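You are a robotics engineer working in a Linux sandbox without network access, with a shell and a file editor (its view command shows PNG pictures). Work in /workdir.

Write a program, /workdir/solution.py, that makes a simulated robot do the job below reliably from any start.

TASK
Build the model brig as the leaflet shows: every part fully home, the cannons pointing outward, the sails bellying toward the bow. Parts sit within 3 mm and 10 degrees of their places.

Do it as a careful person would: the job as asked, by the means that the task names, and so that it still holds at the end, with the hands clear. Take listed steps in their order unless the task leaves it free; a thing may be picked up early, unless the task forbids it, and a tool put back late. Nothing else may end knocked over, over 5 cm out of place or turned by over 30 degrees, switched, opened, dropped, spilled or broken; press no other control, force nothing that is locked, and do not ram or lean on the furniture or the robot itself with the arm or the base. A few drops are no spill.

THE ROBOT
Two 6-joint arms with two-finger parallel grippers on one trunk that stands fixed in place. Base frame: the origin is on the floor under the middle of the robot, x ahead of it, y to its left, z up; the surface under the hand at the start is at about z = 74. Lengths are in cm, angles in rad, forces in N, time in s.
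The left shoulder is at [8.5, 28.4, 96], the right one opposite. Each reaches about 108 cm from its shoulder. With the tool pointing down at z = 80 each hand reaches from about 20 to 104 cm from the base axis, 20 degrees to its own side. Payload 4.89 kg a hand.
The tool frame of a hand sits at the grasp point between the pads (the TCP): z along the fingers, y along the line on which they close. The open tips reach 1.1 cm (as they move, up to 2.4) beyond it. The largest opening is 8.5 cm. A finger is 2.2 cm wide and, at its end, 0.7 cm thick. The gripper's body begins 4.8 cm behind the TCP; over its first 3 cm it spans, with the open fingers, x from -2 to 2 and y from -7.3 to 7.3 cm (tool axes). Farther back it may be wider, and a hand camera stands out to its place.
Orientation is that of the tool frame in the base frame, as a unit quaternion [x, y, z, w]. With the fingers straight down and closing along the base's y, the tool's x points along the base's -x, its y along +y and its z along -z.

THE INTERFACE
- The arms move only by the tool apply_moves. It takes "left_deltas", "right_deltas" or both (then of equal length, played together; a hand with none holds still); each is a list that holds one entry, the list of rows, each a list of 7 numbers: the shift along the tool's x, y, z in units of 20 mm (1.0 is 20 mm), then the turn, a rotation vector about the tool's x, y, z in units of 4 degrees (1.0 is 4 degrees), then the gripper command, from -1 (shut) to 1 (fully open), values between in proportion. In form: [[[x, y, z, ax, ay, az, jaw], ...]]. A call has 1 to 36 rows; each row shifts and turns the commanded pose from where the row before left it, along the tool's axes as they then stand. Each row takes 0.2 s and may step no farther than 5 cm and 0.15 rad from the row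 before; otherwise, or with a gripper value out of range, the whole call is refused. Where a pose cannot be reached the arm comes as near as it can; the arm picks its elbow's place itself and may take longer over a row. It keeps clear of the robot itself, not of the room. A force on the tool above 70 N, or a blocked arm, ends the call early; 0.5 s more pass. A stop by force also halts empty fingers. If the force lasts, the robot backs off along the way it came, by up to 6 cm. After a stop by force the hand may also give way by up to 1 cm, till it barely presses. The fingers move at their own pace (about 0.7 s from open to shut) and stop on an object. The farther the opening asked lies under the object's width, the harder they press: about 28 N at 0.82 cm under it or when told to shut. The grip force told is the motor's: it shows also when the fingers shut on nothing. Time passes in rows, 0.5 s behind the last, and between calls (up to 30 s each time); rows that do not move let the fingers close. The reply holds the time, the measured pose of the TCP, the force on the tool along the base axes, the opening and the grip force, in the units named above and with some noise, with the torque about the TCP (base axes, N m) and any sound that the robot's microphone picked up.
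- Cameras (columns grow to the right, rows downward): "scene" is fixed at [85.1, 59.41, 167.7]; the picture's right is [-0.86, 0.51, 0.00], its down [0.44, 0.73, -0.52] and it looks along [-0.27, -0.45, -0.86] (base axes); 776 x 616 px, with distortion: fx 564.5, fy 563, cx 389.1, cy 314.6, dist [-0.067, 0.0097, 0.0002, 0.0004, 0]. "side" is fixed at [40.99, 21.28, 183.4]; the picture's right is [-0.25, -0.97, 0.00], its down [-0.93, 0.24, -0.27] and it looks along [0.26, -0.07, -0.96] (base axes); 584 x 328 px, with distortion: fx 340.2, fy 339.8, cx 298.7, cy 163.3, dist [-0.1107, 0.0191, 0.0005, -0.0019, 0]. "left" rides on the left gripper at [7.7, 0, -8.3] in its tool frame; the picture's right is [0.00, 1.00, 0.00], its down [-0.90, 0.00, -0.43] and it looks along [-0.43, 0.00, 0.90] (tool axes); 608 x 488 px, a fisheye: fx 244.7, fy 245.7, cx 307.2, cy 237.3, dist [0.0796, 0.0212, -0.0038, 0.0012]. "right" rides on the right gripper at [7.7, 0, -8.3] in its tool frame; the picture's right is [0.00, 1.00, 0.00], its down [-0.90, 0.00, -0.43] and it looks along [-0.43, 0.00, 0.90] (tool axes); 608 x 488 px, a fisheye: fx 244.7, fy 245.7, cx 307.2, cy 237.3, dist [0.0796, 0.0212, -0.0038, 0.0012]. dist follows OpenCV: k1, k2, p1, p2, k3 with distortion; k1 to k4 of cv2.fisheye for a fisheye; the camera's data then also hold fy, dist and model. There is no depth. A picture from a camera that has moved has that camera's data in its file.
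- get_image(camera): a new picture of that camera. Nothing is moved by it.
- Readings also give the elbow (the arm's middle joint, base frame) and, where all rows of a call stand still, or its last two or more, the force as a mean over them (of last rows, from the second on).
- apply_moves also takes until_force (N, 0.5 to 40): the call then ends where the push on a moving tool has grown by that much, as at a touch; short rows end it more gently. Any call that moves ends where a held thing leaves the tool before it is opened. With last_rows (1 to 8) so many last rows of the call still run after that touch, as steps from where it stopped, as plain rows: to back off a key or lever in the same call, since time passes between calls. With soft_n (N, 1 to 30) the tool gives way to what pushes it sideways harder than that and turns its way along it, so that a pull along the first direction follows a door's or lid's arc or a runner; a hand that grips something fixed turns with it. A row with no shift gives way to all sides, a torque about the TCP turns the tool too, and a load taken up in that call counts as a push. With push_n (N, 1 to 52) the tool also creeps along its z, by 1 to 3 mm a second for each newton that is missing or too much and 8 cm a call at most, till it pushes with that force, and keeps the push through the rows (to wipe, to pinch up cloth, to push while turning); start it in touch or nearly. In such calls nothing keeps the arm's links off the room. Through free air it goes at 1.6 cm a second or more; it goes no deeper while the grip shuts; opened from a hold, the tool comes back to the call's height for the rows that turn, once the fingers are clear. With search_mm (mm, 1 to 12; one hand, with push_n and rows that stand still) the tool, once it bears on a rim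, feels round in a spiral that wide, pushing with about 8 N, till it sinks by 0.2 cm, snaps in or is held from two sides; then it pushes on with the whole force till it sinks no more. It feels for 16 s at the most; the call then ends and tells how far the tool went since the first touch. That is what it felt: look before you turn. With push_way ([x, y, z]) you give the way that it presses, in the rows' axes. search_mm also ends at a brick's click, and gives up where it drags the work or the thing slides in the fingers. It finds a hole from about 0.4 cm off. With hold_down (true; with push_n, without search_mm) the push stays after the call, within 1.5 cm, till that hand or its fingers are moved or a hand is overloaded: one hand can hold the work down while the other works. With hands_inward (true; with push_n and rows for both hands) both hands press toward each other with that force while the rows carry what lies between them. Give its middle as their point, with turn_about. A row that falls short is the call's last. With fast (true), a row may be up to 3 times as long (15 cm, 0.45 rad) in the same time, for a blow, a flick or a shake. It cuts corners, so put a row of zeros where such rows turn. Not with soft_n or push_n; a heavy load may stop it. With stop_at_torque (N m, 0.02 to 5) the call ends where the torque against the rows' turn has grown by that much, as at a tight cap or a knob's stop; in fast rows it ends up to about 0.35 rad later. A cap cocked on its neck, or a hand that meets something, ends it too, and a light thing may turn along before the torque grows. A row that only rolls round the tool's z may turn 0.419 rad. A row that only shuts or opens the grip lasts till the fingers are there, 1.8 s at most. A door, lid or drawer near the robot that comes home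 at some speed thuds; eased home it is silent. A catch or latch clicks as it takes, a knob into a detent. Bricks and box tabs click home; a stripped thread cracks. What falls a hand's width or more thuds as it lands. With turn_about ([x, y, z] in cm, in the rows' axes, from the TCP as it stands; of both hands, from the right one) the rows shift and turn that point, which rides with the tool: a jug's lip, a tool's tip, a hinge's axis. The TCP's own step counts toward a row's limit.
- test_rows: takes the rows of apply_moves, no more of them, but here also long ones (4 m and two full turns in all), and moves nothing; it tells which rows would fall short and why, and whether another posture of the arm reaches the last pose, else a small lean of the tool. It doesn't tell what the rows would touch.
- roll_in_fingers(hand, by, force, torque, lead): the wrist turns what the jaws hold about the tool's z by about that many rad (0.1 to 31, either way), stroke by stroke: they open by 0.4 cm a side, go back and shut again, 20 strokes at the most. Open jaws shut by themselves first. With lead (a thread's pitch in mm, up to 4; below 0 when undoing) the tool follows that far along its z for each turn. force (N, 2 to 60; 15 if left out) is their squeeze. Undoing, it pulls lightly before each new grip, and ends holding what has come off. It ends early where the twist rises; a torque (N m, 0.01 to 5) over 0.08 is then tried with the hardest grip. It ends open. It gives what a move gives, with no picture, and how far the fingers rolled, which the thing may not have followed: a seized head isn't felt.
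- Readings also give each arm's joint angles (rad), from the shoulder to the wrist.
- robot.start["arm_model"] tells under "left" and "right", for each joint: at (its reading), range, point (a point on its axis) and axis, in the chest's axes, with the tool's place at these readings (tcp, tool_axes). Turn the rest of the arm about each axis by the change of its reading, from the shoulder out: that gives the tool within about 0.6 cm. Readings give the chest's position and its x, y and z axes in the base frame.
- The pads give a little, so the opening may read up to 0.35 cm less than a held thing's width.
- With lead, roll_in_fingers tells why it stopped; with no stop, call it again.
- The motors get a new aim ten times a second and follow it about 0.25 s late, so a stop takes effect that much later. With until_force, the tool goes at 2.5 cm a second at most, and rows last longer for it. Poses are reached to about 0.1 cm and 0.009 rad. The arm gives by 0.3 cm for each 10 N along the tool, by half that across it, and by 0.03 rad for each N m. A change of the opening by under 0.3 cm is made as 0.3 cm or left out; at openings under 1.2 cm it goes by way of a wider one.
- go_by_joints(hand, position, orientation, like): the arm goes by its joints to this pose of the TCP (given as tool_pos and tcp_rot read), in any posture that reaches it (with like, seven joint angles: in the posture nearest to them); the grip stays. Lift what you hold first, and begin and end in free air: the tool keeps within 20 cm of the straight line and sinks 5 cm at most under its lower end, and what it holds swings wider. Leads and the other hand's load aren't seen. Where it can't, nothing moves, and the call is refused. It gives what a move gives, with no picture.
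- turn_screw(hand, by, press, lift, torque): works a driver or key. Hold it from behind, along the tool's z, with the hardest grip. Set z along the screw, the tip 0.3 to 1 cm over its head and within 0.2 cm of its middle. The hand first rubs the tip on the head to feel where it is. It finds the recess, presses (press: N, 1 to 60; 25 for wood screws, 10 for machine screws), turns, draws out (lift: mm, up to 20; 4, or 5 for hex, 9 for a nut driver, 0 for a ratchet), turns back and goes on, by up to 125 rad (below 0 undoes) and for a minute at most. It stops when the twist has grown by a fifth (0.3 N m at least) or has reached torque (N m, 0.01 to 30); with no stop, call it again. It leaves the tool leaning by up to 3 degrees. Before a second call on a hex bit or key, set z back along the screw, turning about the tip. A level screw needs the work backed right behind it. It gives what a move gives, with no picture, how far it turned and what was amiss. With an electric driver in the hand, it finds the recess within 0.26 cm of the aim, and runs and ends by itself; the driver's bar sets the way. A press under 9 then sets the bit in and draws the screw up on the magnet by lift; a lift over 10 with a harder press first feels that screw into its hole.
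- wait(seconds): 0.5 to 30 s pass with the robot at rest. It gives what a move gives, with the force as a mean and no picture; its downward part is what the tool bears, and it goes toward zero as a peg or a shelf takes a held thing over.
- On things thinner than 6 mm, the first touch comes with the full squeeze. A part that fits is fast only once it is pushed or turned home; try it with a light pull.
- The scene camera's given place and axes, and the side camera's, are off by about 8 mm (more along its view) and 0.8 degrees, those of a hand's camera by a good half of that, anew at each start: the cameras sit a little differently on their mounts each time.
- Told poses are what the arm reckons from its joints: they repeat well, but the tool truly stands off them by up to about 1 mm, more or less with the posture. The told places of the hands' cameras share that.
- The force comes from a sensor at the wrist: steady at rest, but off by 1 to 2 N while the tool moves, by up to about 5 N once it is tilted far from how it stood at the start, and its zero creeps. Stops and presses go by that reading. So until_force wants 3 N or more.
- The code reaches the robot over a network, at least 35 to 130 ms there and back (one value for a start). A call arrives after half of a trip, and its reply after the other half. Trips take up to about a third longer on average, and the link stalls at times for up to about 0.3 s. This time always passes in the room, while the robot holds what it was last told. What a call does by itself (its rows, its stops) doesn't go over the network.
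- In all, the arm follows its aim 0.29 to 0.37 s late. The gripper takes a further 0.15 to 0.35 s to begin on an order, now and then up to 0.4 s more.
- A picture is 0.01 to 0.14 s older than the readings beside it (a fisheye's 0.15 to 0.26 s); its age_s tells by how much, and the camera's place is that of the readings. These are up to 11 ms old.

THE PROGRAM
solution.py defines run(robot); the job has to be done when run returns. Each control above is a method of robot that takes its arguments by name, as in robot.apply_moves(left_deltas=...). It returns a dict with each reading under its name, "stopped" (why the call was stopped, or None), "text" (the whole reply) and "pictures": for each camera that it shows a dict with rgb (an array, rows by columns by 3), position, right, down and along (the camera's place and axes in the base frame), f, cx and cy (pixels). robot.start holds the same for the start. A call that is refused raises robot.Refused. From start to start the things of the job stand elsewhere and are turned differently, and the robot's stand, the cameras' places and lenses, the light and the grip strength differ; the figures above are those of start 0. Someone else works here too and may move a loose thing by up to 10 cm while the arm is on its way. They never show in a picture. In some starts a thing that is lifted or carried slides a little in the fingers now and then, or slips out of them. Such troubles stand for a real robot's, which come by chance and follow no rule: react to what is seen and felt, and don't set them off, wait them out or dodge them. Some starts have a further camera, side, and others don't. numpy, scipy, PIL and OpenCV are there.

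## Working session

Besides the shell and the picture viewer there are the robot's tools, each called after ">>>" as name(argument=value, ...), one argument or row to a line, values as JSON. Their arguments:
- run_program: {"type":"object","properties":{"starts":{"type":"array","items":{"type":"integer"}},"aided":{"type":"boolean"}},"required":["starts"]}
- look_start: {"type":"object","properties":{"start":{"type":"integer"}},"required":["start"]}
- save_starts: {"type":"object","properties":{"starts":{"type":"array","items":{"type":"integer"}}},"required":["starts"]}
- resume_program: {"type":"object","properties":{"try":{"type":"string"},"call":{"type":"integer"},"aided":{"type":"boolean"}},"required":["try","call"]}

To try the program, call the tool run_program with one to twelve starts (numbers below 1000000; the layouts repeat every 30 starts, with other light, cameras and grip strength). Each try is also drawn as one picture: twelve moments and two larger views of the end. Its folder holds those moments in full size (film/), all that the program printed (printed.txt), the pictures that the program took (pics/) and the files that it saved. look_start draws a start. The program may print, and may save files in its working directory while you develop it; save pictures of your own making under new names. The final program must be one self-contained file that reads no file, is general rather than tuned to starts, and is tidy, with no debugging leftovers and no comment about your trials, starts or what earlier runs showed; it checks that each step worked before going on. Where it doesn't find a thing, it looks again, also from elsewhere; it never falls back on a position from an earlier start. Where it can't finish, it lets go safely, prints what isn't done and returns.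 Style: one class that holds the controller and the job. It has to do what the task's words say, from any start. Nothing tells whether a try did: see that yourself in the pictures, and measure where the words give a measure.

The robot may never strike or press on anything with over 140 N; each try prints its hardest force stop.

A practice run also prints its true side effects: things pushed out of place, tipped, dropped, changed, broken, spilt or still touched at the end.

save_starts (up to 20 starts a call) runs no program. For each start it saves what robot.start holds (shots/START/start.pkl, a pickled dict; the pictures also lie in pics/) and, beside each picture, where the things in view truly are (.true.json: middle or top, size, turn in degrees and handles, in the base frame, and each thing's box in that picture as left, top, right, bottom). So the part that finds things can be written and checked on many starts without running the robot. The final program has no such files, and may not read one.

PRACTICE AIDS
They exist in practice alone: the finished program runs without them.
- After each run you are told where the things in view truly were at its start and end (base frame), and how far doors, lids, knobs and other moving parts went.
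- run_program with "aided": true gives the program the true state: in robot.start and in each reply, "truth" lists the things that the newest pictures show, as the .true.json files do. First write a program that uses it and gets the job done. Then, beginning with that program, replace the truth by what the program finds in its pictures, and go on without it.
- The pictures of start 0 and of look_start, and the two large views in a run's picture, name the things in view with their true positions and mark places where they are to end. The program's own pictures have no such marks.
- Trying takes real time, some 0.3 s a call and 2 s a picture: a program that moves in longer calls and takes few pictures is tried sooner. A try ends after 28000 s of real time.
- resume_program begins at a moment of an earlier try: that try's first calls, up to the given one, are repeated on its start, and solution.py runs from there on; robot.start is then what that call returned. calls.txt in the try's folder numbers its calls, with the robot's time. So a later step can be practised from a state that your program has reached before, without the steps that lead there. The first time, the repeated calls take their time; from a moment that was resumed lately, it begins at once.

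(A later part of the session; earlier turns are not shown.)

```bash
cd /workdir && cat src/h_parts.py src/m_job.py
```

```text
# -------------------------------------------------------------------------- finding parts

# What a cell of a chart shows when no part is before it: unknown, or one of these mixes of paints.
UNKNOWN, ON_MAT, ON_TABLE, ON_DECK = range(4)
GROUND_PAINTS = {ON_MAT: {'mat': 1}, ON_TABLE: {'mat': 1, 'table': 1, 'shadow': 0.1}, ON_DECK: {'tan': 1}}
SHADES, CELL = 40, 0.2


@functools.cache
def evidence_table():
    """For each ground and colour, the log odds of each paint against that ground."""
    levels = np.float32((np.arange(SHADES) + 0.5) ** 2 * 280 / SHADES ** 2)
    colours, likely = tones(np.array(list(itertools.product(levels, repeat=3)))), {}
    for name, (spread, *shades) in PAINTS.items():
        spreads = np.array([0.15 + spread, spread, spread])
        apart = norm((colours[:, None] - tones(np.array(shades))) / spreads)
        likely[name] = ((1 + apart ** 2 / 6) ** -4.5).mean(1, keepdims=True) / spreads.prod()
    paints = np.hstack(list(likely.values()))
    stray, table = 0.1 * paints.mean(1, keepdims=True) + 0.01, [np.zeros_like(paints)]
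    for mix in GROUND_PAINTS.values():
        ground = sum(weight * likely[name] for name, weight in mix.items())
        table.append(np.log((paints + 0.1 * ground + 0.5 * stray) / (ground + stray)))
    return np.float32(np.vstack(table))


def evidence_rows(grounds, colours):
    shades = np.minimum(np.sqrt(colours / 280) * SHADES, SHADES - 1).astype(np.int32)
    return grounds * SHADES ** 3 + shades @ (SHADES ** 2, SHADES, 1)


def likeness(thing, views, others):
    """The mean log odds that a thing's paints show at its place, rather than the bench or the deck."""
    shape, total, area = thing.shape, 0.0, 0.5
    at, ways = carry(thing.place, shape.skin_at), shape.skin_way @ thing.place[:3, :3].T
    for view in views:
        areas = shape.skin_area * np.maximum((unit(view.pose[:3, 3] - at) * ways).sum(1), 0)
        areas *= sees(view, at + 0.08 * ways, others) & (shape.skin_paint != list(PAINTS).index('cloth'))
        colours = colours_at(view, at[None])[0]
        odds = [evidence_table()[evidence_rows(ground, colours), shape.skin_paint] for ground in (ON_TABLE, ON_DECK)]
        total, area = total + areas @ np.minimum(*odds), area + areas.sum()
    return total / area


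def make_chart(view, ground, others):
    """A picture laid on the ground's level; each cell holds its row of the evidence table."""
    eye = view.pose[:3, 3]
    low, high = np.maximum(ground.low - 12, eye[:2] - 42), np.minimum(ground.high + 12, eye[:2] + 42)
    grid = level_grid((low + high) / 2, np.maximum(high - low, 2), CELL, ground.level)
    colours, seen = rectified(view, grid, others)
    seen = cv2.erode(np.uint8(seen), np.ones((3, 3)))
    rows = np.pad(evidence_rows(ground.shows(grid), colours) * seen, 1).astype(np.int32)
    return Record(eye=np.float32(eye), level=ground.level, grid=grid, rows=rows, corner=np.float32(grid[0, 0, :2] - 1.5 * CELL))


def read_chart(chart, points):
    """The rows of the evidence table for what the chart shows behind these points."""
    stretch = np.float32((chart.eye[2] - chart.level) / CELL) / np.maximum(chart.eye[2] - points[..., 2], 1)
    column, row = [np.clip((points[..., i] - chart.eye[i]) * stretch + (chart.eye[i] - chart.corner[i]) / CELL,
                           0, chart.rows.shape[1 - i] - 1).astype(np.int32) for i in (0, 1)]
    return chart.rows[row, column]


def cover(chart, shape, place):
    """Blanks the cells of a chart that a newly found thing hides."""
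    eye, middle = chart.eye, carry(place, shape.middle)
    coarse = chart.grid[1::3, 1::3]
    hidden = hides(shape, carry(inverse(place), coarse.reshape(-1, 3)), carry(inverse(place), eye), 0.2)
    hidden = np.pad(hidden.reshape(coarse.shape[:2]).repeat(3, 0).repeat(3, 1), (1, 3))
    chart.rows[hidden[:chart.rows.shape[0], :chart.rows.shape[1]]] = 0


def trust(charts, points, most):
    """How much each chart counts for each point: the nearest few that see it count."""
    weights = np.array([(read_chart(c, points) > 0) * (25 / np.maximum(norm(points - c.eye), 18)) ** 3 for c in charts])
    weights[weights < np.sort(weights, 0)[-min(most, len(charts))]] = 0
    return weights / (weights.sum(0) + 0.1)


def rate(rest, places, charts, trusts, count=300):
    """The evidence, in cm², that the charts give for a part resting so at each of these poses."""
    shape, places = rest.shape, np.float32(places)
    pick = slice(None, None, max(1, len(shape.skin_at) // count))
    points = np.float32(shape.skin_at[pick]) @ places[:, :3, :3].transpose(0, 2, 1) + places[:, None, :3, 3]
    total = np.zeros(len(places))
    for chart, weights in zip(charts, np.broadcast_to(trusts, (len(charts), len(places)))):
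        i = np.flatnonzero(weights)
        if len(i):
            eyes = ((chart.eye - places[i, :3, 3])[:, None] @ places[i, :3, :3])[:, 0]
            areas = shown_areas(shape, unit(eyes - np.float32(rest.centre)), pick)
            evidence = evidence_table()[read_chart(chart, points[i]), shape.skin_paint[pick]]
            total[i] += weights[i] * (areas * evidence).sum(1) * pick.step
    return total


def rests_of(kind):
    """The ways in which a part stays put: on its stand, or on a face of its outline."""
    if kind.rests is None:
        shape = kind.shape
        masses = [hull.volume / (4 if paint == 'cloth' else 1) for hull, (_, paint) in zip(shape.hulls, shape.pieces)]
        centre = np.average([hull.points.mean(0) for hull in shape.hulls], 0, masses)
        planes = ConvexHull(shape.corners).equations
        heights = -(planes[:, :3] @ centre + planes[:, 3])
        kind.rests, downs = [], []
        for i in np.argsort(heights):
            down = planes[i, :3]
            steady = heights[i] < heights[planes[:, :3] @ down > 0.99].min() + 1e-3
            inside = (planes[:, :3] @ (centre + (heights[i] - 1e-3) * down) + planes[:, 3]).max() < 0
            if steady and inside and heights[i] < 2 * heights.min() and not any(down @ other > 0.95 for other in downs):
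                downs += [variant[:3, :3] @ down for variant in kind.variants]
                kind.rests.append(Record(kind=kind, shape=shape, centre=centre, stand=None,
                                         place=pose(heights[i] * Z) @ swing(down, -Z) @ pose(-centre)))
        if kind.stand:
            both = shape.pieces + [(carry(kind.stand.place, c), paint) for c, paint in kind.stand.shape.pieces]
            kind.rests.append(Record(kind=kind, shape=make_shape(both, 0.3), centre=centre, stand=kind.stand,
                                     place=pose(-centre * (1, 1, 0)) @ inverse(kind.stand.place)))
        for rest in kind.rests:
            rest.wide = norm(carry(rest.place, rest.shape.corners)[:, :2]).max()
    return kind.rests


def dropped(rest, places, ground):
    """These poses, raised or sunk till the shape touches the ground."""
    if rest.stand:
        points = (places @ rest.stand.place)[:, None, :3, 3]
    else:
        points = rest.shape.cloud @ places[:, :3, :3].transpose(0, 2, 1) + places[:, None, :3, 3]
    places = places.copy()
    places[:, 2, 3] -= (points[..., 2] - ground.height(points)).min(1)
    return places


def guesses(rest, charts, ground):
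    """Rough poses at which a part might rest so: the best for each neighbourhood and heading."""
    feet = level_grid((ground.low + ground.high) / 2, ground.high - ground.low, 0.6, 0).reshape(-1, 3)
    feet[:, 2] = ground.height(feet)
    centres = np.float32(feet + carry(rest.place, rest.centre))
    trusts, odds = trust(charts, centres, 4), evidence_table()[:, np.unique(rest.shape.skin_paint)].max(1)
    likely = np.flatnonzero((trusts * [np.minimum(odds[read_chart(c, centres)], 2) for c in charts]).sum(0) > 0.9)
    full = 360 / len(rest.kind.variants) if abs(rest.place[2, 2]) > 0.9 else 360
    yaws = np.linspace(0, full, int(full * rest.wide / 50) + 4)[1:]
    turns, scores = np.array([spin(Z, yaw) @ rest.place for yaw in yaws]), np.zeros((len(feet), len(yaws)))
    for first in range(0, len(likely), 100):
        batch = likely[first:first + 100]
        places = np.repeat(turns[None], len(batch), 0)
        places[..., :3, 3] += feet[batch, None]
        scores[batch] = rate(rest, places.reshape(-1, 4, 4), charts, trusts[:, batch].repeat(len(yaws), 1),
                             90).reshape(len(batch), -1)
    kept, feet, scores = [], feet[likely], scores[likely]
    while len(kept) < 60 and scores.max(initial=0) > 2:
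        i, j = np.unravel_index(scores.argmax(), scores.shape)
        kept.append(Record(rest=rest, place=pose(feet[i]) @ turns[j], score=scores[i, j], at=feet[i]))
        alike = abs((yaws - yaws[j] + full / 2) % full - full / 2) < min(50, full / 3)
        scores[np.outer(norm(feet - feet[i]) < 1.5, alike)] = 0
    return kept


def polish(guess, charts, trusts, ground):
    """Shakes a guess about, keeping what the charts like best and what lies lowest."""
    rest, noise = guess.rest, np.random.default_rng(0)
    guess.on_edge = np.ptp(ground.height(carry(guess.place, 1.2 * rest.shape.corners))) > 0 and not rest.stand
    for size in (0.4, 0.3, 0.2, 0.12) + (0.3, 0.2, 0.12) * bool(guess.on_edge):
        shifts, turns = noise.normal(size=(2, 50, 3)) * size * (np.arange(50) > 0)[:, None]
        about, places = carry(guess.place, rest.centre), np.repeat(guess.place[None], 50, 0)
        turns = Rotation.from_rotvec(turns * (guess.on_edge, guess.on_edge, 1.3) / rest.wide).as_matrix()
        places[:, :3, :3] = turns @ places[:, :3, :3]
        places[:, :3, 3] = about + shifts + turns @ (guess.place[:3, 3] - about)
        places = dropped(rest, places, ground)
        scores = rate(rest, places, charts, trusts)
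        best = (scores - 4 * (places[:, 2, :3] @ rest.centre + places[:, 2, 3])).argmax()
        guess.place, guess.score = places[best], scores[best]


def views_on(shape, place, views, others):
    """The nearest few views that show most of a shape."""
    points = carry(place, shape.cloud[::20])
    views = sorted(views, key=lambda view: norm(view.pose[:3, 3] - place[:3, 3]))
    return list(itertools.islice((view for view in views if sees(view, points, others).mean() > 0.5), 4))


def fit_part(thing, views, others):
    """Fits a loose part's edges to pictures. Gives its pose and the share of them that they bear out."""
    stiffness = springs((0.5, 0.5, 0.02), (0.1, 0.1, 8)) if thing.upright else springs((0.3, 0.3, 0.06), (3, 3, 6))
    return fit_edges(thing.rest.shape, thing.place, views, stiffness, others)


def make_part(guess, views, ground, others):
    """A guess fitted by its edges, and set level if it stands nearly so."""
    rest, place = guess.rest, guess.place
    if guess.on_edge:
        place = fit_edges(rest.shape, place, views, springs((0.3, 0.3, 0.3), (8, 8, 8)), others, reaches=(6, 4, 3, 2))[0]
    upright = place[2, 2] > 0.993 and not rest.stand
    if upright:
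        place = nudged(place, turn=turn_of(swing(place[:3, 2], Z)), about=carry(place, rest.centre))
        levels = ground.height(carry(place, rest.shape.corners))
        place[2, 3] = levels[abs(levels - place[2, 3]).argmin()]
    thing = Record(kind=rest.kind, shape=rest.kind.shape, place=place, loose=True, upright=upright, rest=rest,
                   sure=not guess.on_edge and bool(upright or rest.stand), views=views)
    thing.place, thing.share = fit_part(thing, views, others)
    return thing


def foremost(rivals, each, share):
    """The guesses that come within this share of the best score, at most so many for each rest."""
    ranked = sorted(rivals, key=lambda guess: -guess.score)
    return ranked[:1] + [guess for i, guess in enumerate(ranked) if i and guess.score > share * ranked[0].score
                         and sum(other.rest is guess.rest for other in ranked[:i]) < each]


def best_of(rivals, views, charts, ground, others):
    """The part that best explains the spot on which these guesses compete."""
    trusts = trust(charts, np.float32([carry(rivals[0].place, rivals[0].rest.centre)]), 6)
    for guess in rivals:
        polish(guess, charts, trusts, ground)
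    rivals = foremost(rivals, 2, 0.65)[:8]
    views = views_on(rivals[0].rest.shape, rivals[0].place, views, others)
    things = [make_part(guess, views, ground, others) for guess in rivals]
    for thing in things:
        thing.score = rate(thing.rest, thing.place[None], charts, trusts)[0]
        thing.merit = thing.score * (0.1 + thing.share)
    best = max(things, key=lambda thing: thing.merit)
    for thing in things:
        alike = thing.kind is best.kind and any(angle_between(thing.place @ v, best.place) < 20 for v in best.kind.variants)
        best.sure &= best.share > 0.38 and (alike or 1.25 * thing.merit < best.merit)
    return best


def find_parts(wanted, views, ground, others):
    """Looks on some ground for parts of the wanted kinds, the clearest first; `others` are known to be there."""
    charts, found = [make_chart(view, ground, others) for view in views], []

    def lacking(kind):
        return sum(other is kind for other in wanted) > sum(thing.kind is kind for thing in found)

    for on_stand in (True, False):
        kinds = filter(lacking, {kind.name: kind for kind in wanted}.values())
        pool = [guess for kind in kinds for rest in rests_of(kind) if bool(rest.stand) == on_stand
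                for guess in guesses(rest, charts, ground)]
        for _ in range(2 * len(wanted) + 8):
            pool = sorted((g for g in pool if g.score > 2 and lacking(g.rest.kind)), key=lambda g: -g.score)
            if not pool:
                break
            lead = pool[0]
            near = [norm(g.at - lead.at) < 2.5 for g in pool]
            rivals = foremost(itertools.compress(pool, near), 4, 0.55)[:16]
            best = best_of(rivals, views, charts, ground, others + [(t.rest.shape, t.place) for t in found])
            pool = [g for g, gone in zip(pool, near) if not gone]
            if best.share > (0.35 if on_stand else 0.25) and best.score > (15 if on_stand else 3):
                found.append(best)
                for chart in charts:
                    cover(chart, best.rest.shape, best.place)
                for g in pool:
                    if norm(g.at - lead.at) < best.shape.radius + g.rest.shape.radius + 2:
                        trusts = trust(charts, np.float32([carry(g.place, g.rest.centre)]), 4)
                        g.score = rate(g.rest, g.place[None], charts, trusts, 90)[0]
    return found


# -------------------------------------------------------------------------------- the job

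def fixture(shape, place):
    return Record(kind=None, shape=shape, place=place, loose=False)


class BrigBuilder:
    """Drives both arms and builds the brig."""

    def __init__(self, robot):
        self.robot, self.reading = robot, robot.start
        self.kinds = make_kinds()
        self.steps = make_seats(self.kinds)
        self.seats = list(itertools.chain(*self.steps))
        self.jaw = dict.fromkeys(HANDS, FULL_OPENING)
        self.mount = dict.fromkeys(HANDS, np.eye(4))
        self.load = dict.fromkeys(HANDS)
        self.hull = fixture(make_shape(hull_pieces(), 0.5), None)
        self.mat = None
        self.things = []
        self.cloud = None

    # ---- the robot

    def tool(self, hand):
        tool = pose(self.reading[hand + '_tool_pos'])
        tool[:3, :3] = Rotation.from_quat(self.reading[hand + '_tcp_rot']).as_matrix()
        return tool

    def width(self, hand):
        return self.reading[hand + '_grip_width']

    def follow(self, hand, poses, **options):
        """Takes the tool through these poses, one to a row. Tells whether it got through unstopped."""
        jaw = float(np.clip(2 * self.jaw[hand] / FULL_OPENING - 1, -1, 1))
        steps = [inverse(a) @ b for a, b in zip([self.tool(hand)] + poses, poses)]
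        rows = [[*map(float, step[:3, 3] / 2), *map(float, np.degrees(turn_of(step)) / 4), jaw] for step in steps]
        for first in range(0, len(rows), 36):
            self.reading = self.robot.apply_moves(**{hand + '_deltas': [rows[first:first + 36]]}, **options)
            if self.reading['stopped']:
                return False
        return True

    def move(self, hand, goal, stride=2.0, **options):
        return self.follow(hand, between(self.tool(hand), goal, stride) + [goal], **options)

    def set_jaw(self, hand, opening):
        self.jaw[hand] = min(opening, FULL_OPENING)
        self.follow(hand, [self.tool(hand)])

    def view_of(self, hand, picture):
        screens = [(hand_solid(self.width(hand)).screen, self.tool(hand))]
        other = HANDS[hand == 'left']
        return make_view(picture, self.mount[hand], screens + [(hand_solid(self.width(other)), self.tool(other))])

    def snap(self, hand):
        return self.view_of(hand, self.robot.get_image(camera=hand)['pictures'][hand])

    # ---- what is in the way

    def add(self, thing):
        self.things.append(thing)
        self.cloud = None

    def remove(self, thing):
        self.things = [other for other in self.things if other is not thing]
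        self.cloud = None

    def relocate(self, thing, place):
        thing.place, self.cloud = place, None

    def solids(self, *skip):
        return [(thing.shape, thing.place) for thing in self.things if not any(thing is s for s in skip)]

    def floor(self, points):
        """The height of the mat or the table under these points."""
        if self.mat is None:
            return np.full(points.shape[:-1], MAT_TOP)
        return np.where(over_mat(self.mat, points, 0.25), MAT_TOP, TABLE_TOP)

    def obstacles(self, skip=()):
        """Points all over the known things."""
        key = tuple(map(id, skip))
        self.cloud = self.cloud or {}
        if key not in self.cloud:
            clouds = [carry(place, shape.cloud) for shape, place in self.solids(*skip)]
            self.cloud[key] = np.vstack(clouds + [np.zeros((1, 3))]).astype(np.float32)
        return self.cloud[key]

    def room(self, hand, tool, opening, load=None, skip=()):
        """How far arm, hand and load would keep from everything, up to 3 cm; below 0 if out of reach."""
        posture = arm_posture(hand, tool)
        if posture is None:
            return -1.0
        room, cloud = 3.0, self.obstacles(skip)
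        bodies = [(hand_solid(opening), tool)] + ([(load.shape, tool @ load.grip)] if load else [])
        for solid, place in bodies:
            corners = carry(place, solid.corners)
            room = min(room, (corners[:, 2] - self.floor(corners)).min())
            near = cloud[cloud[:, 2] > corners[:, 2].min() - room]
            near = carry(inverse(place).astype(np.float32), near)
            near = near[((near > solid.corners.min(0) - room) & (near < solid.corners.max(0) + room)).all(1)]
            if len(near):
                room = min(room, distance(solid, near).min())
        lowest = posture.joints[:, 2].min()
        near = cloud[cloud[:, 2] > lowest - 10][::3]
        for a, b in zip(posture.joints, posture.joints[1:]):
            along = np.clip((near - a) @ (b - a) / norm(b - a) ** 2, 0, 1)
            room = min(room, norm(near - a - along[:, None] * (b - a)).min(initial=99) - 7)
        return min(room, lowest - MAT_TOP - 8)

    # ---- getting about

    def raised(self, hand, tool, height):
        """This pose at that height, drawn in toward the arm's foot as far as its reach demands."""
        inward = unit(np.array([6, 42 if hand == 'left' else -42, 0]) - tool[:3, 3] * (1, 1, 0))
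        poses = (nudged(tool, max(height - tool[2, 3], 0) * Z + pull * inward) for pull in range(0, 30, 2))
        return next((p for p in poses if arm_posture(hand, p)), tool)

    def route(self, hand, goal):
        """A clear way to the goal, as low as it may be; None if there is none."""
        start, load = self.tool(hand), self.load[hand]
        opening = self.width(hand) if load else max(self.width(hand), self.jaw[hand])
        ends = [(end[:3, 3], self.room(hand, end, opening, load)) for end in (start, goal)]

        def reachable(poses):
            postures = [arm_posture(hand, p) for p in poses]
            return all(postures) and all(abs(a.roll - b.roll) < 1 for a, b in zip(postures, postures[1:]))

        @functools.cache
        def leg(i, j):
            a, b = stops[i], stops[j]
            if np.allclose(a, b):
                return [], []
            for winding in (0, -1, 1):
                poses = between(a, b, 2.0, winding)
                if reachable([a] * bool(arm_posture(hand, a)) + poses):
                    checks = [[p, None] for first in range(4) for p in poses[first::4]]
                    return between(a, b, 3.5 if load else 4.5, winding) + [b], checks
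            return None

        def clear(checks, margin):
            for check in checks:
                if check[1] is None:
                    check[1] = self.room(hand, check[0], opening, load)
                if check[1] < min(margin, *[room - 0.1 + margin / 8 * norm(check[0][:3, 3] - at) for at, room in ends]):
                    return False
            return True

        stops, ways = [start, goal], [(0, 1)]
        for z in np.arange(min(start[2, 3], goal[2, 3]) + 3, 126, 4):
            n = len(stops)
            front = pose((45, (start[1, 3] + goal[1, 3]) / 2, z)) @ DOWN
            stops += [self.raised(hand, start, z), self.raised(hand, goal, z), front]
            ways.insert(n // 3 + 1, (0, n, n + 1, 1))
            ways += [(0, n, n + 2, n + 1, 1)] * int(z > 100)
        for margin, way in itertools.product((1.8, 0.9, 0.3), ways):
            legs = [leg(i, j) for i, j in zip(way, way[1:])]
            if all(legs) and all(clear(checks, margin) for _, checks in legs):
                return [p for poses, _ in legs for p in poses] + [goal]
        return None

    def park(self, hand):
        """Takes a hand to its own side, out of the other's way."""
        side = 1 if hand == 'left' else -1
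        goal = pose((38, 62 * side, 106)) @ spin(Z, 40 * side) @ DOWN
        if norm(self.tool(hand)[:3, 3] - goal[:3, 3]) > 3:
            poses = self.route(hand, goal)
            return bool(poses) and self.follow(hand, poses)
        return True

    def travel(self, hand, goal, opening=None):
        """Goes to a pose by a clear way, once the other hand is aside. Tells whether it arrived."""
        if opening is not None:
            self.jaw[hand] = min(opening, FULL_OPENING)
        poses = self.park(HANDS[hand == 'left']) and self.route(hand, goal)
        if not poses or not self.follow(hand, poses):
            return False
        return norm(self.tool(hand)[:3, 3] - goal[:3, 3]) < 1.5 and angle_between(self.tool(hand), goal) < 3

    def look(self, hand, target, away, yaw, tilt=0):
        """A picture of the target, from the clear pose that is nearest to the one asked for."""
        changes = itertools.product((0, 25, -25, 50, -50), (0, 12, 24, 36, -12), (0, 4, 8))
        for turn, lean, more in sorted(changes, key=lambda c: abs(c[0]) / 25 + abs(c[1]) / 12 + c[2] / 4):
            tool = aiming(target, away + more, yaw + turn, tilt + lean)
            if self.room(hand, tool, self.jaw[hand]) > 2.5 and self.travel(hand, tool):
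                return self.snap(hand)
        return None
```

```bash
cd /workdir && cat src/n_survey.py src/p_plan.py
```

```text
    # ---- finding things

    def find_ship(self, ahead):
        """Finds the hull, and from its deck how each hand's camera sits. Gives the pictures taken."""
        self.mount = dict.fromkeys(HANDS, np.eye(4))
        views = [self.look('right', np.array([ahead, y, DECK_TOP]), 35, 0) for y in (-8, 18)]
        place, match = find_hull(list(filter(None, views)))
        self.note('hull', match, place)
        if match < 0.55:
            return []
        self.hull.place, views, places = place, [], []
        with self.keeping_high():
            for hand in HANDS[::-1]:
                own = []
                for x, *stance in ((0, 27, 0, 0), (4, 21, -80, 0), (-8, 22, -30, 25), (-4, 21, 80, 0), (6, 22, 30, 25)):
                    own += filter(None, [self.look(hand, carry(place, x * X), *stance)])
                if len(own) < 3:
                    return []
                fitted, self.mount[hand], share = calibrate(own, find_hull(own, place)[0])
                self.note('calibrated', share)
                if share < 0.5:
                    return []
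                views, places = views + own, places + [fitted]
        apart = inverse(places[0]) @ places[1]
        self.hull.place = places[0] @ pose(apart[:3, 3] / 2, turn_of(apart) / 2)
        self.add(self.hull)
        return views

    @contextlib.contextmanager
    def keeping_high(self):
        """Keeps the hands above whatever may stand about the hull unseen."""
        guard = fixture(make_shape([(box(100, 40, -8, 5, 0, -5), 'mat')], 2), self.hull.place)
        self.add(guard)
        yield
        self.remove(guard)

    def sweep(self, spread=1.0, yaw=0):
        """Pictures from all over the mat, or spread wider."""
        spots = {'left': [(-8, 0), (-8, 19), (-8, 38), (10, 38), (10, 19)],
                 'right': [(10, 0), (10, -19), (10, -38), (-8, -38), (-8, -19)]}
        with self.keeping_high():
            views = [self.look(hand, carry(self.mat, np.array([x, y, 0]) * spread), 26, yaw)
                     for hand in HANDS for x, y in spots[hand]]
        return list(filter(None, views))

    def survey(self):
        """Finds the hull, the mat, the leaflet and the parts. Tells whether the hull was found."""
        views = self.find_ship(62) or self.find_ship(74) or self.find_ship(50)
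        if views:
            self.mat = find_mat(views, self.hull.place)
            views += self.sweep()
            self.mat = find_mat(views, self.hull.place)
            place, match = find_leaflet(views, self.mat)
            if match > 0.6:
                self.add(fixture(make_shape(leaflet_pieces(), 1.2), place))
            self.discover(views, bench_ground(self.mat, self.mat[:3, 3], MAT_HALF + 13))
        return bool(views)

    def loose(self, kind=None):
        return [thing for thing in self.things if thing.loose and (kind is None or thing.kind is kind)]

    def missing(self):
        """The kinds of the parts that are neither in their seats nor known to lie anywhere."""
        kinds = []
        for seats in self.steps:
            count = sum(seat.part is None for seat in seats) - len(self.loose(seats[0].kind))
            kinds += [seats[0].kind] * count
        return kinds

    def discover(self, views, ground):
        """Looks on some ground for the missing parts. Gives those found."""
        found = find_parts(self.missing(), views, ground, self.solids()) if views and self.missing() else []
        for thing in found:
            self.add(thing)
            stand = thing.rest.stand
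            if stand and not any(shape is stand.shape and norm(place[:2, 3] - thing.place[:2, 3]) < 1.5
                                 for shape, place in self.solids()):
                self.add(fixture(stand.shape, thing.place @ stand.place))
        return found

    def ground_at(self, point, half):
        if point[2] > DECK_TOP - 1:
            return deck_ground(self.hull.place)
        return bench_ground(self.mat, point, half)

    def forget_gone(self, views):
        """Forgets the loose parts whose places these pictures show to be bare. Gives those places."""
        gone = []
        for thing in self.loose():
            centre = carry(thing.place, thing.rest.centre)
            near = [view for view in views if norm(view.pose[:3, 3] - centre) < 35 and sees(view, centre[None])[0]]
            if near:
                ground = self.ground_at(thing.place[:3, 3], 0)
                charts = [make_chart(view, ground, self.solids(thing)) for view in near]
                if rate(thing.rest, thing.place[None], charts, trust(charts, np.float32([centre]), 4))[0] < -1.5:
                    self.remove(thing)
                    gone.append(thing.place[:3, 3])
        return gone

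    def look_round(self, point, away, tilt):
        """Pictures of a spot from three sides."""
        for hand in sorted(HANDS, key=lambda hand: norm(self.tool(hand)[:3, 3] - point)):
            views = list(filter(None, [self.look(hand, point, away, yaw, tilt) for yaw in (-55, 0, 55)]))
            if len(views) > 1:
                break
        return views

    def examine(self, thing):
        """Looks closely at a part whose lie is in doubt, and finds it anew."""
        centre = carry(thing.place, thing.rest.centre)
        views = self.look_round(centre, 12 + 1.5 * thing.shape.radius, 33)
        self.remove(thing)
        found = self.discover(views, self.ground_at(thing.place[:3, 3], 7))
        for other in found:
            other.sure = True
        if not any(other.kind is thing.kind for other in found):
            self.rescan(centre)

    def rescan(self, point):
        """Looks afresh at everything about a spot."""
        point = np.array([*point[:2], MAT_TOP])
        views = self.look_round(point, 25, 18)
        self.forget_gone(views)
        self.discover(views, bench_ground(self.mat, point, 17))

    def search(self, kind):
        """Looks for a part of this kind on the deck and all over the bench, ever wider."""
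        for spread, yaw in ((1.0, 0), (1.3, 45), (0.8, -45)):
            if not self.loose(kind):
                views = self.sweep(spread, yaw)
                self.forget_gone(views)
                self.discover(views, bench_ground(self.mat, self.mat[:3, 3], MAT_HALF + 20))
            if not self.loose(kind):
                views = [self.look_round(carry(self.hull.place, x * X), 24, 20) for x in (-11, 2, 12)]
                self.discover(list(itertools.chain(*views)), deck_ground(self.hull.place))

    def shift_ship(self, change):
        for thing in [self.hull] + [seat.part for seat in self.seats if seat.part]:
            self.relocate(thing, change @ thing.place)

    def sight_deck(self, view, at, others, reaches=(6, 3, 2, 1.5)):
        """Corrects the ship's pose by the pockets' rims about a point. Tells whether they were there."""
        stiffness, moved = springs((0.2, 0.2, 0.01), (0.02, 0.02, 0.5)), np.zeros(6)
        for reach in reaches:
            rims, gain, miss, clear = measure_rims(view, nudged(self.hull.place, moved[:3], moved[3:], at), reach, others)
            weights = 1 / (1 + (norm(rims - at) / 7) ** 2)
            moved += solve_robustly(np.c_[gain, np.cross(rims - at, gain)], miss, clear * weights, stiffness, moved,
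                                    0.3 * reach)
        share = (weights * clear * (abs(miss) < 1)).sum() / (weights.sum() + 3)
        self.note('rims', len(rims), share, moved)
        if share > 0.25:
            self.shift_ship(nudged(np.eye(4), moved[:3], moved[3:], at))
        return share > 0.25

    def refind_ship(self, hand):
        """Finds the hull anew when it is not where it was."""
        middle = self.hull.place[:3, 3]
        views = list(filter(None, [self.look(hand, middle, 32, yaw, 10) for yaw in (-40, 40)]))
        place, match = find_hull(views, self.hull.place)
        if match > 0.4:
            self.shift_ship(place @ inverse(self.hull.place))
            for view in views:
                self.sight_deck(view, place[:3, 3], self.solids(self.hull), (8, 6, 4, 3, 2.5))

    # ---- choosing a grip

    def seat_place(self, seat):
        return self.hull.place @ seat.offset

    def opening_at(self, hand, tool, width, thing, extras, margin):
        """The first of these extra openings with which the fingers get to the tool's pose and away; else None."""
        if min(self.room(hand, nudged(tool, up * Z), width, skip=[thing]) for up in (0, 2.5)) < margin:
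            return None
        for extra in extras:
            if width + extra <= FULL_OPENING and all(
                    self.room(hand, tool @ pose(-back * Z), width + extra, skip=[thing]) > need
                    for back, need in ((0, 0.14), (1.2, 0.2), (3, 0.3), (6, 0.6))):
                return width + extra
        return None

    def plan(self, thing, start, goals, rise=2.0, ceiling=POOR_GRIP):
        """The best hand and grip to take a part from start to one of the goals, with `rise` of room above it."""
        kind, options = thing.kind, []
        grips = grips_of(kind)
        picks = start @ grips.tools

        def awkward(tools):
            tilt = np.degrees(np.arccos(np.clip(-tools[:, 2, 2], -1, 1)))
            corners = grips.tips @ tools[:, :3, :3].transpose(0, 2, 1) + tools[:, None, :3, 3]
            low = (corners[..., 2] - self.floor(corners)).min(1)
            return np.where((tilt < 68) & (low > 0.12), (tilt / 40) ** 1.5 + 0.1 * (low < 0.25), np.inf)

        holding = grips.costs + 1.5 * (grips.tools[:, :3, 0] @ kind.eye_side < -0.1) + 0.5 * awkward(picks)
        for g, goal in enumerate(goals):
            costs = holding + awkward(goal @ grips.tools)
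            options += [(costs[i], g, i) for i in np.flatnonzero(costs < ceiling)]

        @functools.cache
        def strain(hand, g, i):
            tool, up = (picks[i], kind.depth + 1) if g is None else (goals[g] @ grips.tools[i], rise)
            postures = [arm_posture(hand, p) for p in (tool, nudged(tool, up * Z), tool @ pose(-6 * Z))]
            if not all(postures) or max(abs(p.roll) for p in postures) > 2.85:
                return np.inf
            spare = min(p.spare for p in postures)
            failures = sum(g is None and side == hand and angle_between(tool, other) < 25 for side, other in kind.failed)
            return np.inf if spare < 1.2 else 1 / spare + 0.02 * abs(postures[0].roll) + 0.6 * failures

        @functools.cache
        def opening(hand, g, i):
            tool, extras = (picks[i], (1.6, 0.8)) if g is None else (goals[g] @ grips.tools[i], (0.9, 0.5))
            return self.opening_at(hand, tool, grips.widths[i], thing, extras, 0.12 if ceiling == GOOD_GRIP else 0.05)

        best = None
        for cost, g, i in sorted(options):
            if best and cost >= best.cost - 0.12:
                break
            for hand in HANDS:
                limit = (best.cost if best else ceiling) - cost - strain(hand, None, i)
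                if (limit > 0 and grip_fits(kind, i) and strain(hand, g, i) < limit
                        and opening(hand, None, i) and opening(hand, g, i)):
                    best = Record(cost=cost + strain(hand, None, i) + strain(hand, g, i), thing=thing, hand=hand,
                                  tool=grips.tools[i], width=grips.widths[i], index=g, goal=goals[g], seat=None,
                                  opening=opening(hand, None, i), release=opening(hand, g, i))
        return best

    def plan_seating(self, thing, start, seats, ceiling):
        """The best plan that takes a part from start straight into one of these seats."""
        choices = [(seat, variant) for seat in seats for variant in thing.kind.variants]
        plan = self.plan(thing, start, [self.seat_place(seat) @ variant for seat, variant in choices],
                         thing.kind.depth + 2, ceiling)
        if plan:
            plan.seat, plan.variant = choices[plan.index]
        return plan

    def free_places(self, thing):
        """Poses in which a part could be laid on the barest spot of the mat that both hands reach."""
        spots = carry(self.mat, level_grid((0, 0), 2 * MAT_HALF - 9, 1.5, 0).reshape(-1, 3))
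        apart = KDTree(self.obstacles([thing])[:, :2]).query(spots[:, :2])[0]
        spot = spots[(np.minimum(apart, thing.shape.radius + 7) - 0.06 * norm(spots - (55, 0, MAT_TOP))).argmax()]
        return [pose(spot) @ spin(Z, yaw) @ rest.place
                for rest in rests_of(thing.kind) if not rest.stand for yaw in range(0, 360, 45)]

    def plan_relay(self, thing, seats):
        """The first move for a part that no good grip takes straight to a seat: mostly, to lay it otherwise."""
        places = self.free_places(thing)
        for ceiling in (GOOD_GRIP, POOR_GRIP):
            ready = [place for place in places if self.plan_seating(thing, place, seats, ceiling)]
            plan = self.plan_seating(thing, thing.place, seats, ceiling) or self.plan(thing, thing.place, ready)
            if plan:
                return plan
        while places:
            plan = self.plan(thing, thing.place, places)
            if not plan or self.plan(thing, places.pop(plan.index), ready):
                return plan
        return None

    def plan_clearing(self, thing):
        """A plan that takes a loose neighbour out of a part's way."""
        for other in sorted(self.loose(), key=lambda other: norm(other.place[:3, 3] - thing.place[:3, 3])):
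            if other is not thing and not other.rest.stand and norm(other.place[:3, 3] - thing.place[:3, 3]) < 10:
                plan = self.plan(other, other.place, self.free_places(other))
                if plan:
                    return plan
        return None

    def next_move(self, seats):
        """The best plan toward filling one of these seats; None if there is none."""
        parts = self.loose(seats[0].kind)
        plans = list(filter(None, [self.plan_seating(thing, thing.place, seats, GOOD_GRIP) for thing in parts]))
        if plans:
            return min(plans, key=lambda plan: plan.cost)
        detours = itertools.chain((self.plan_relay(thing, seats) for thing in parts), map(self.plan_clearing, parts))
        return next(filter(None, detours), None)
```

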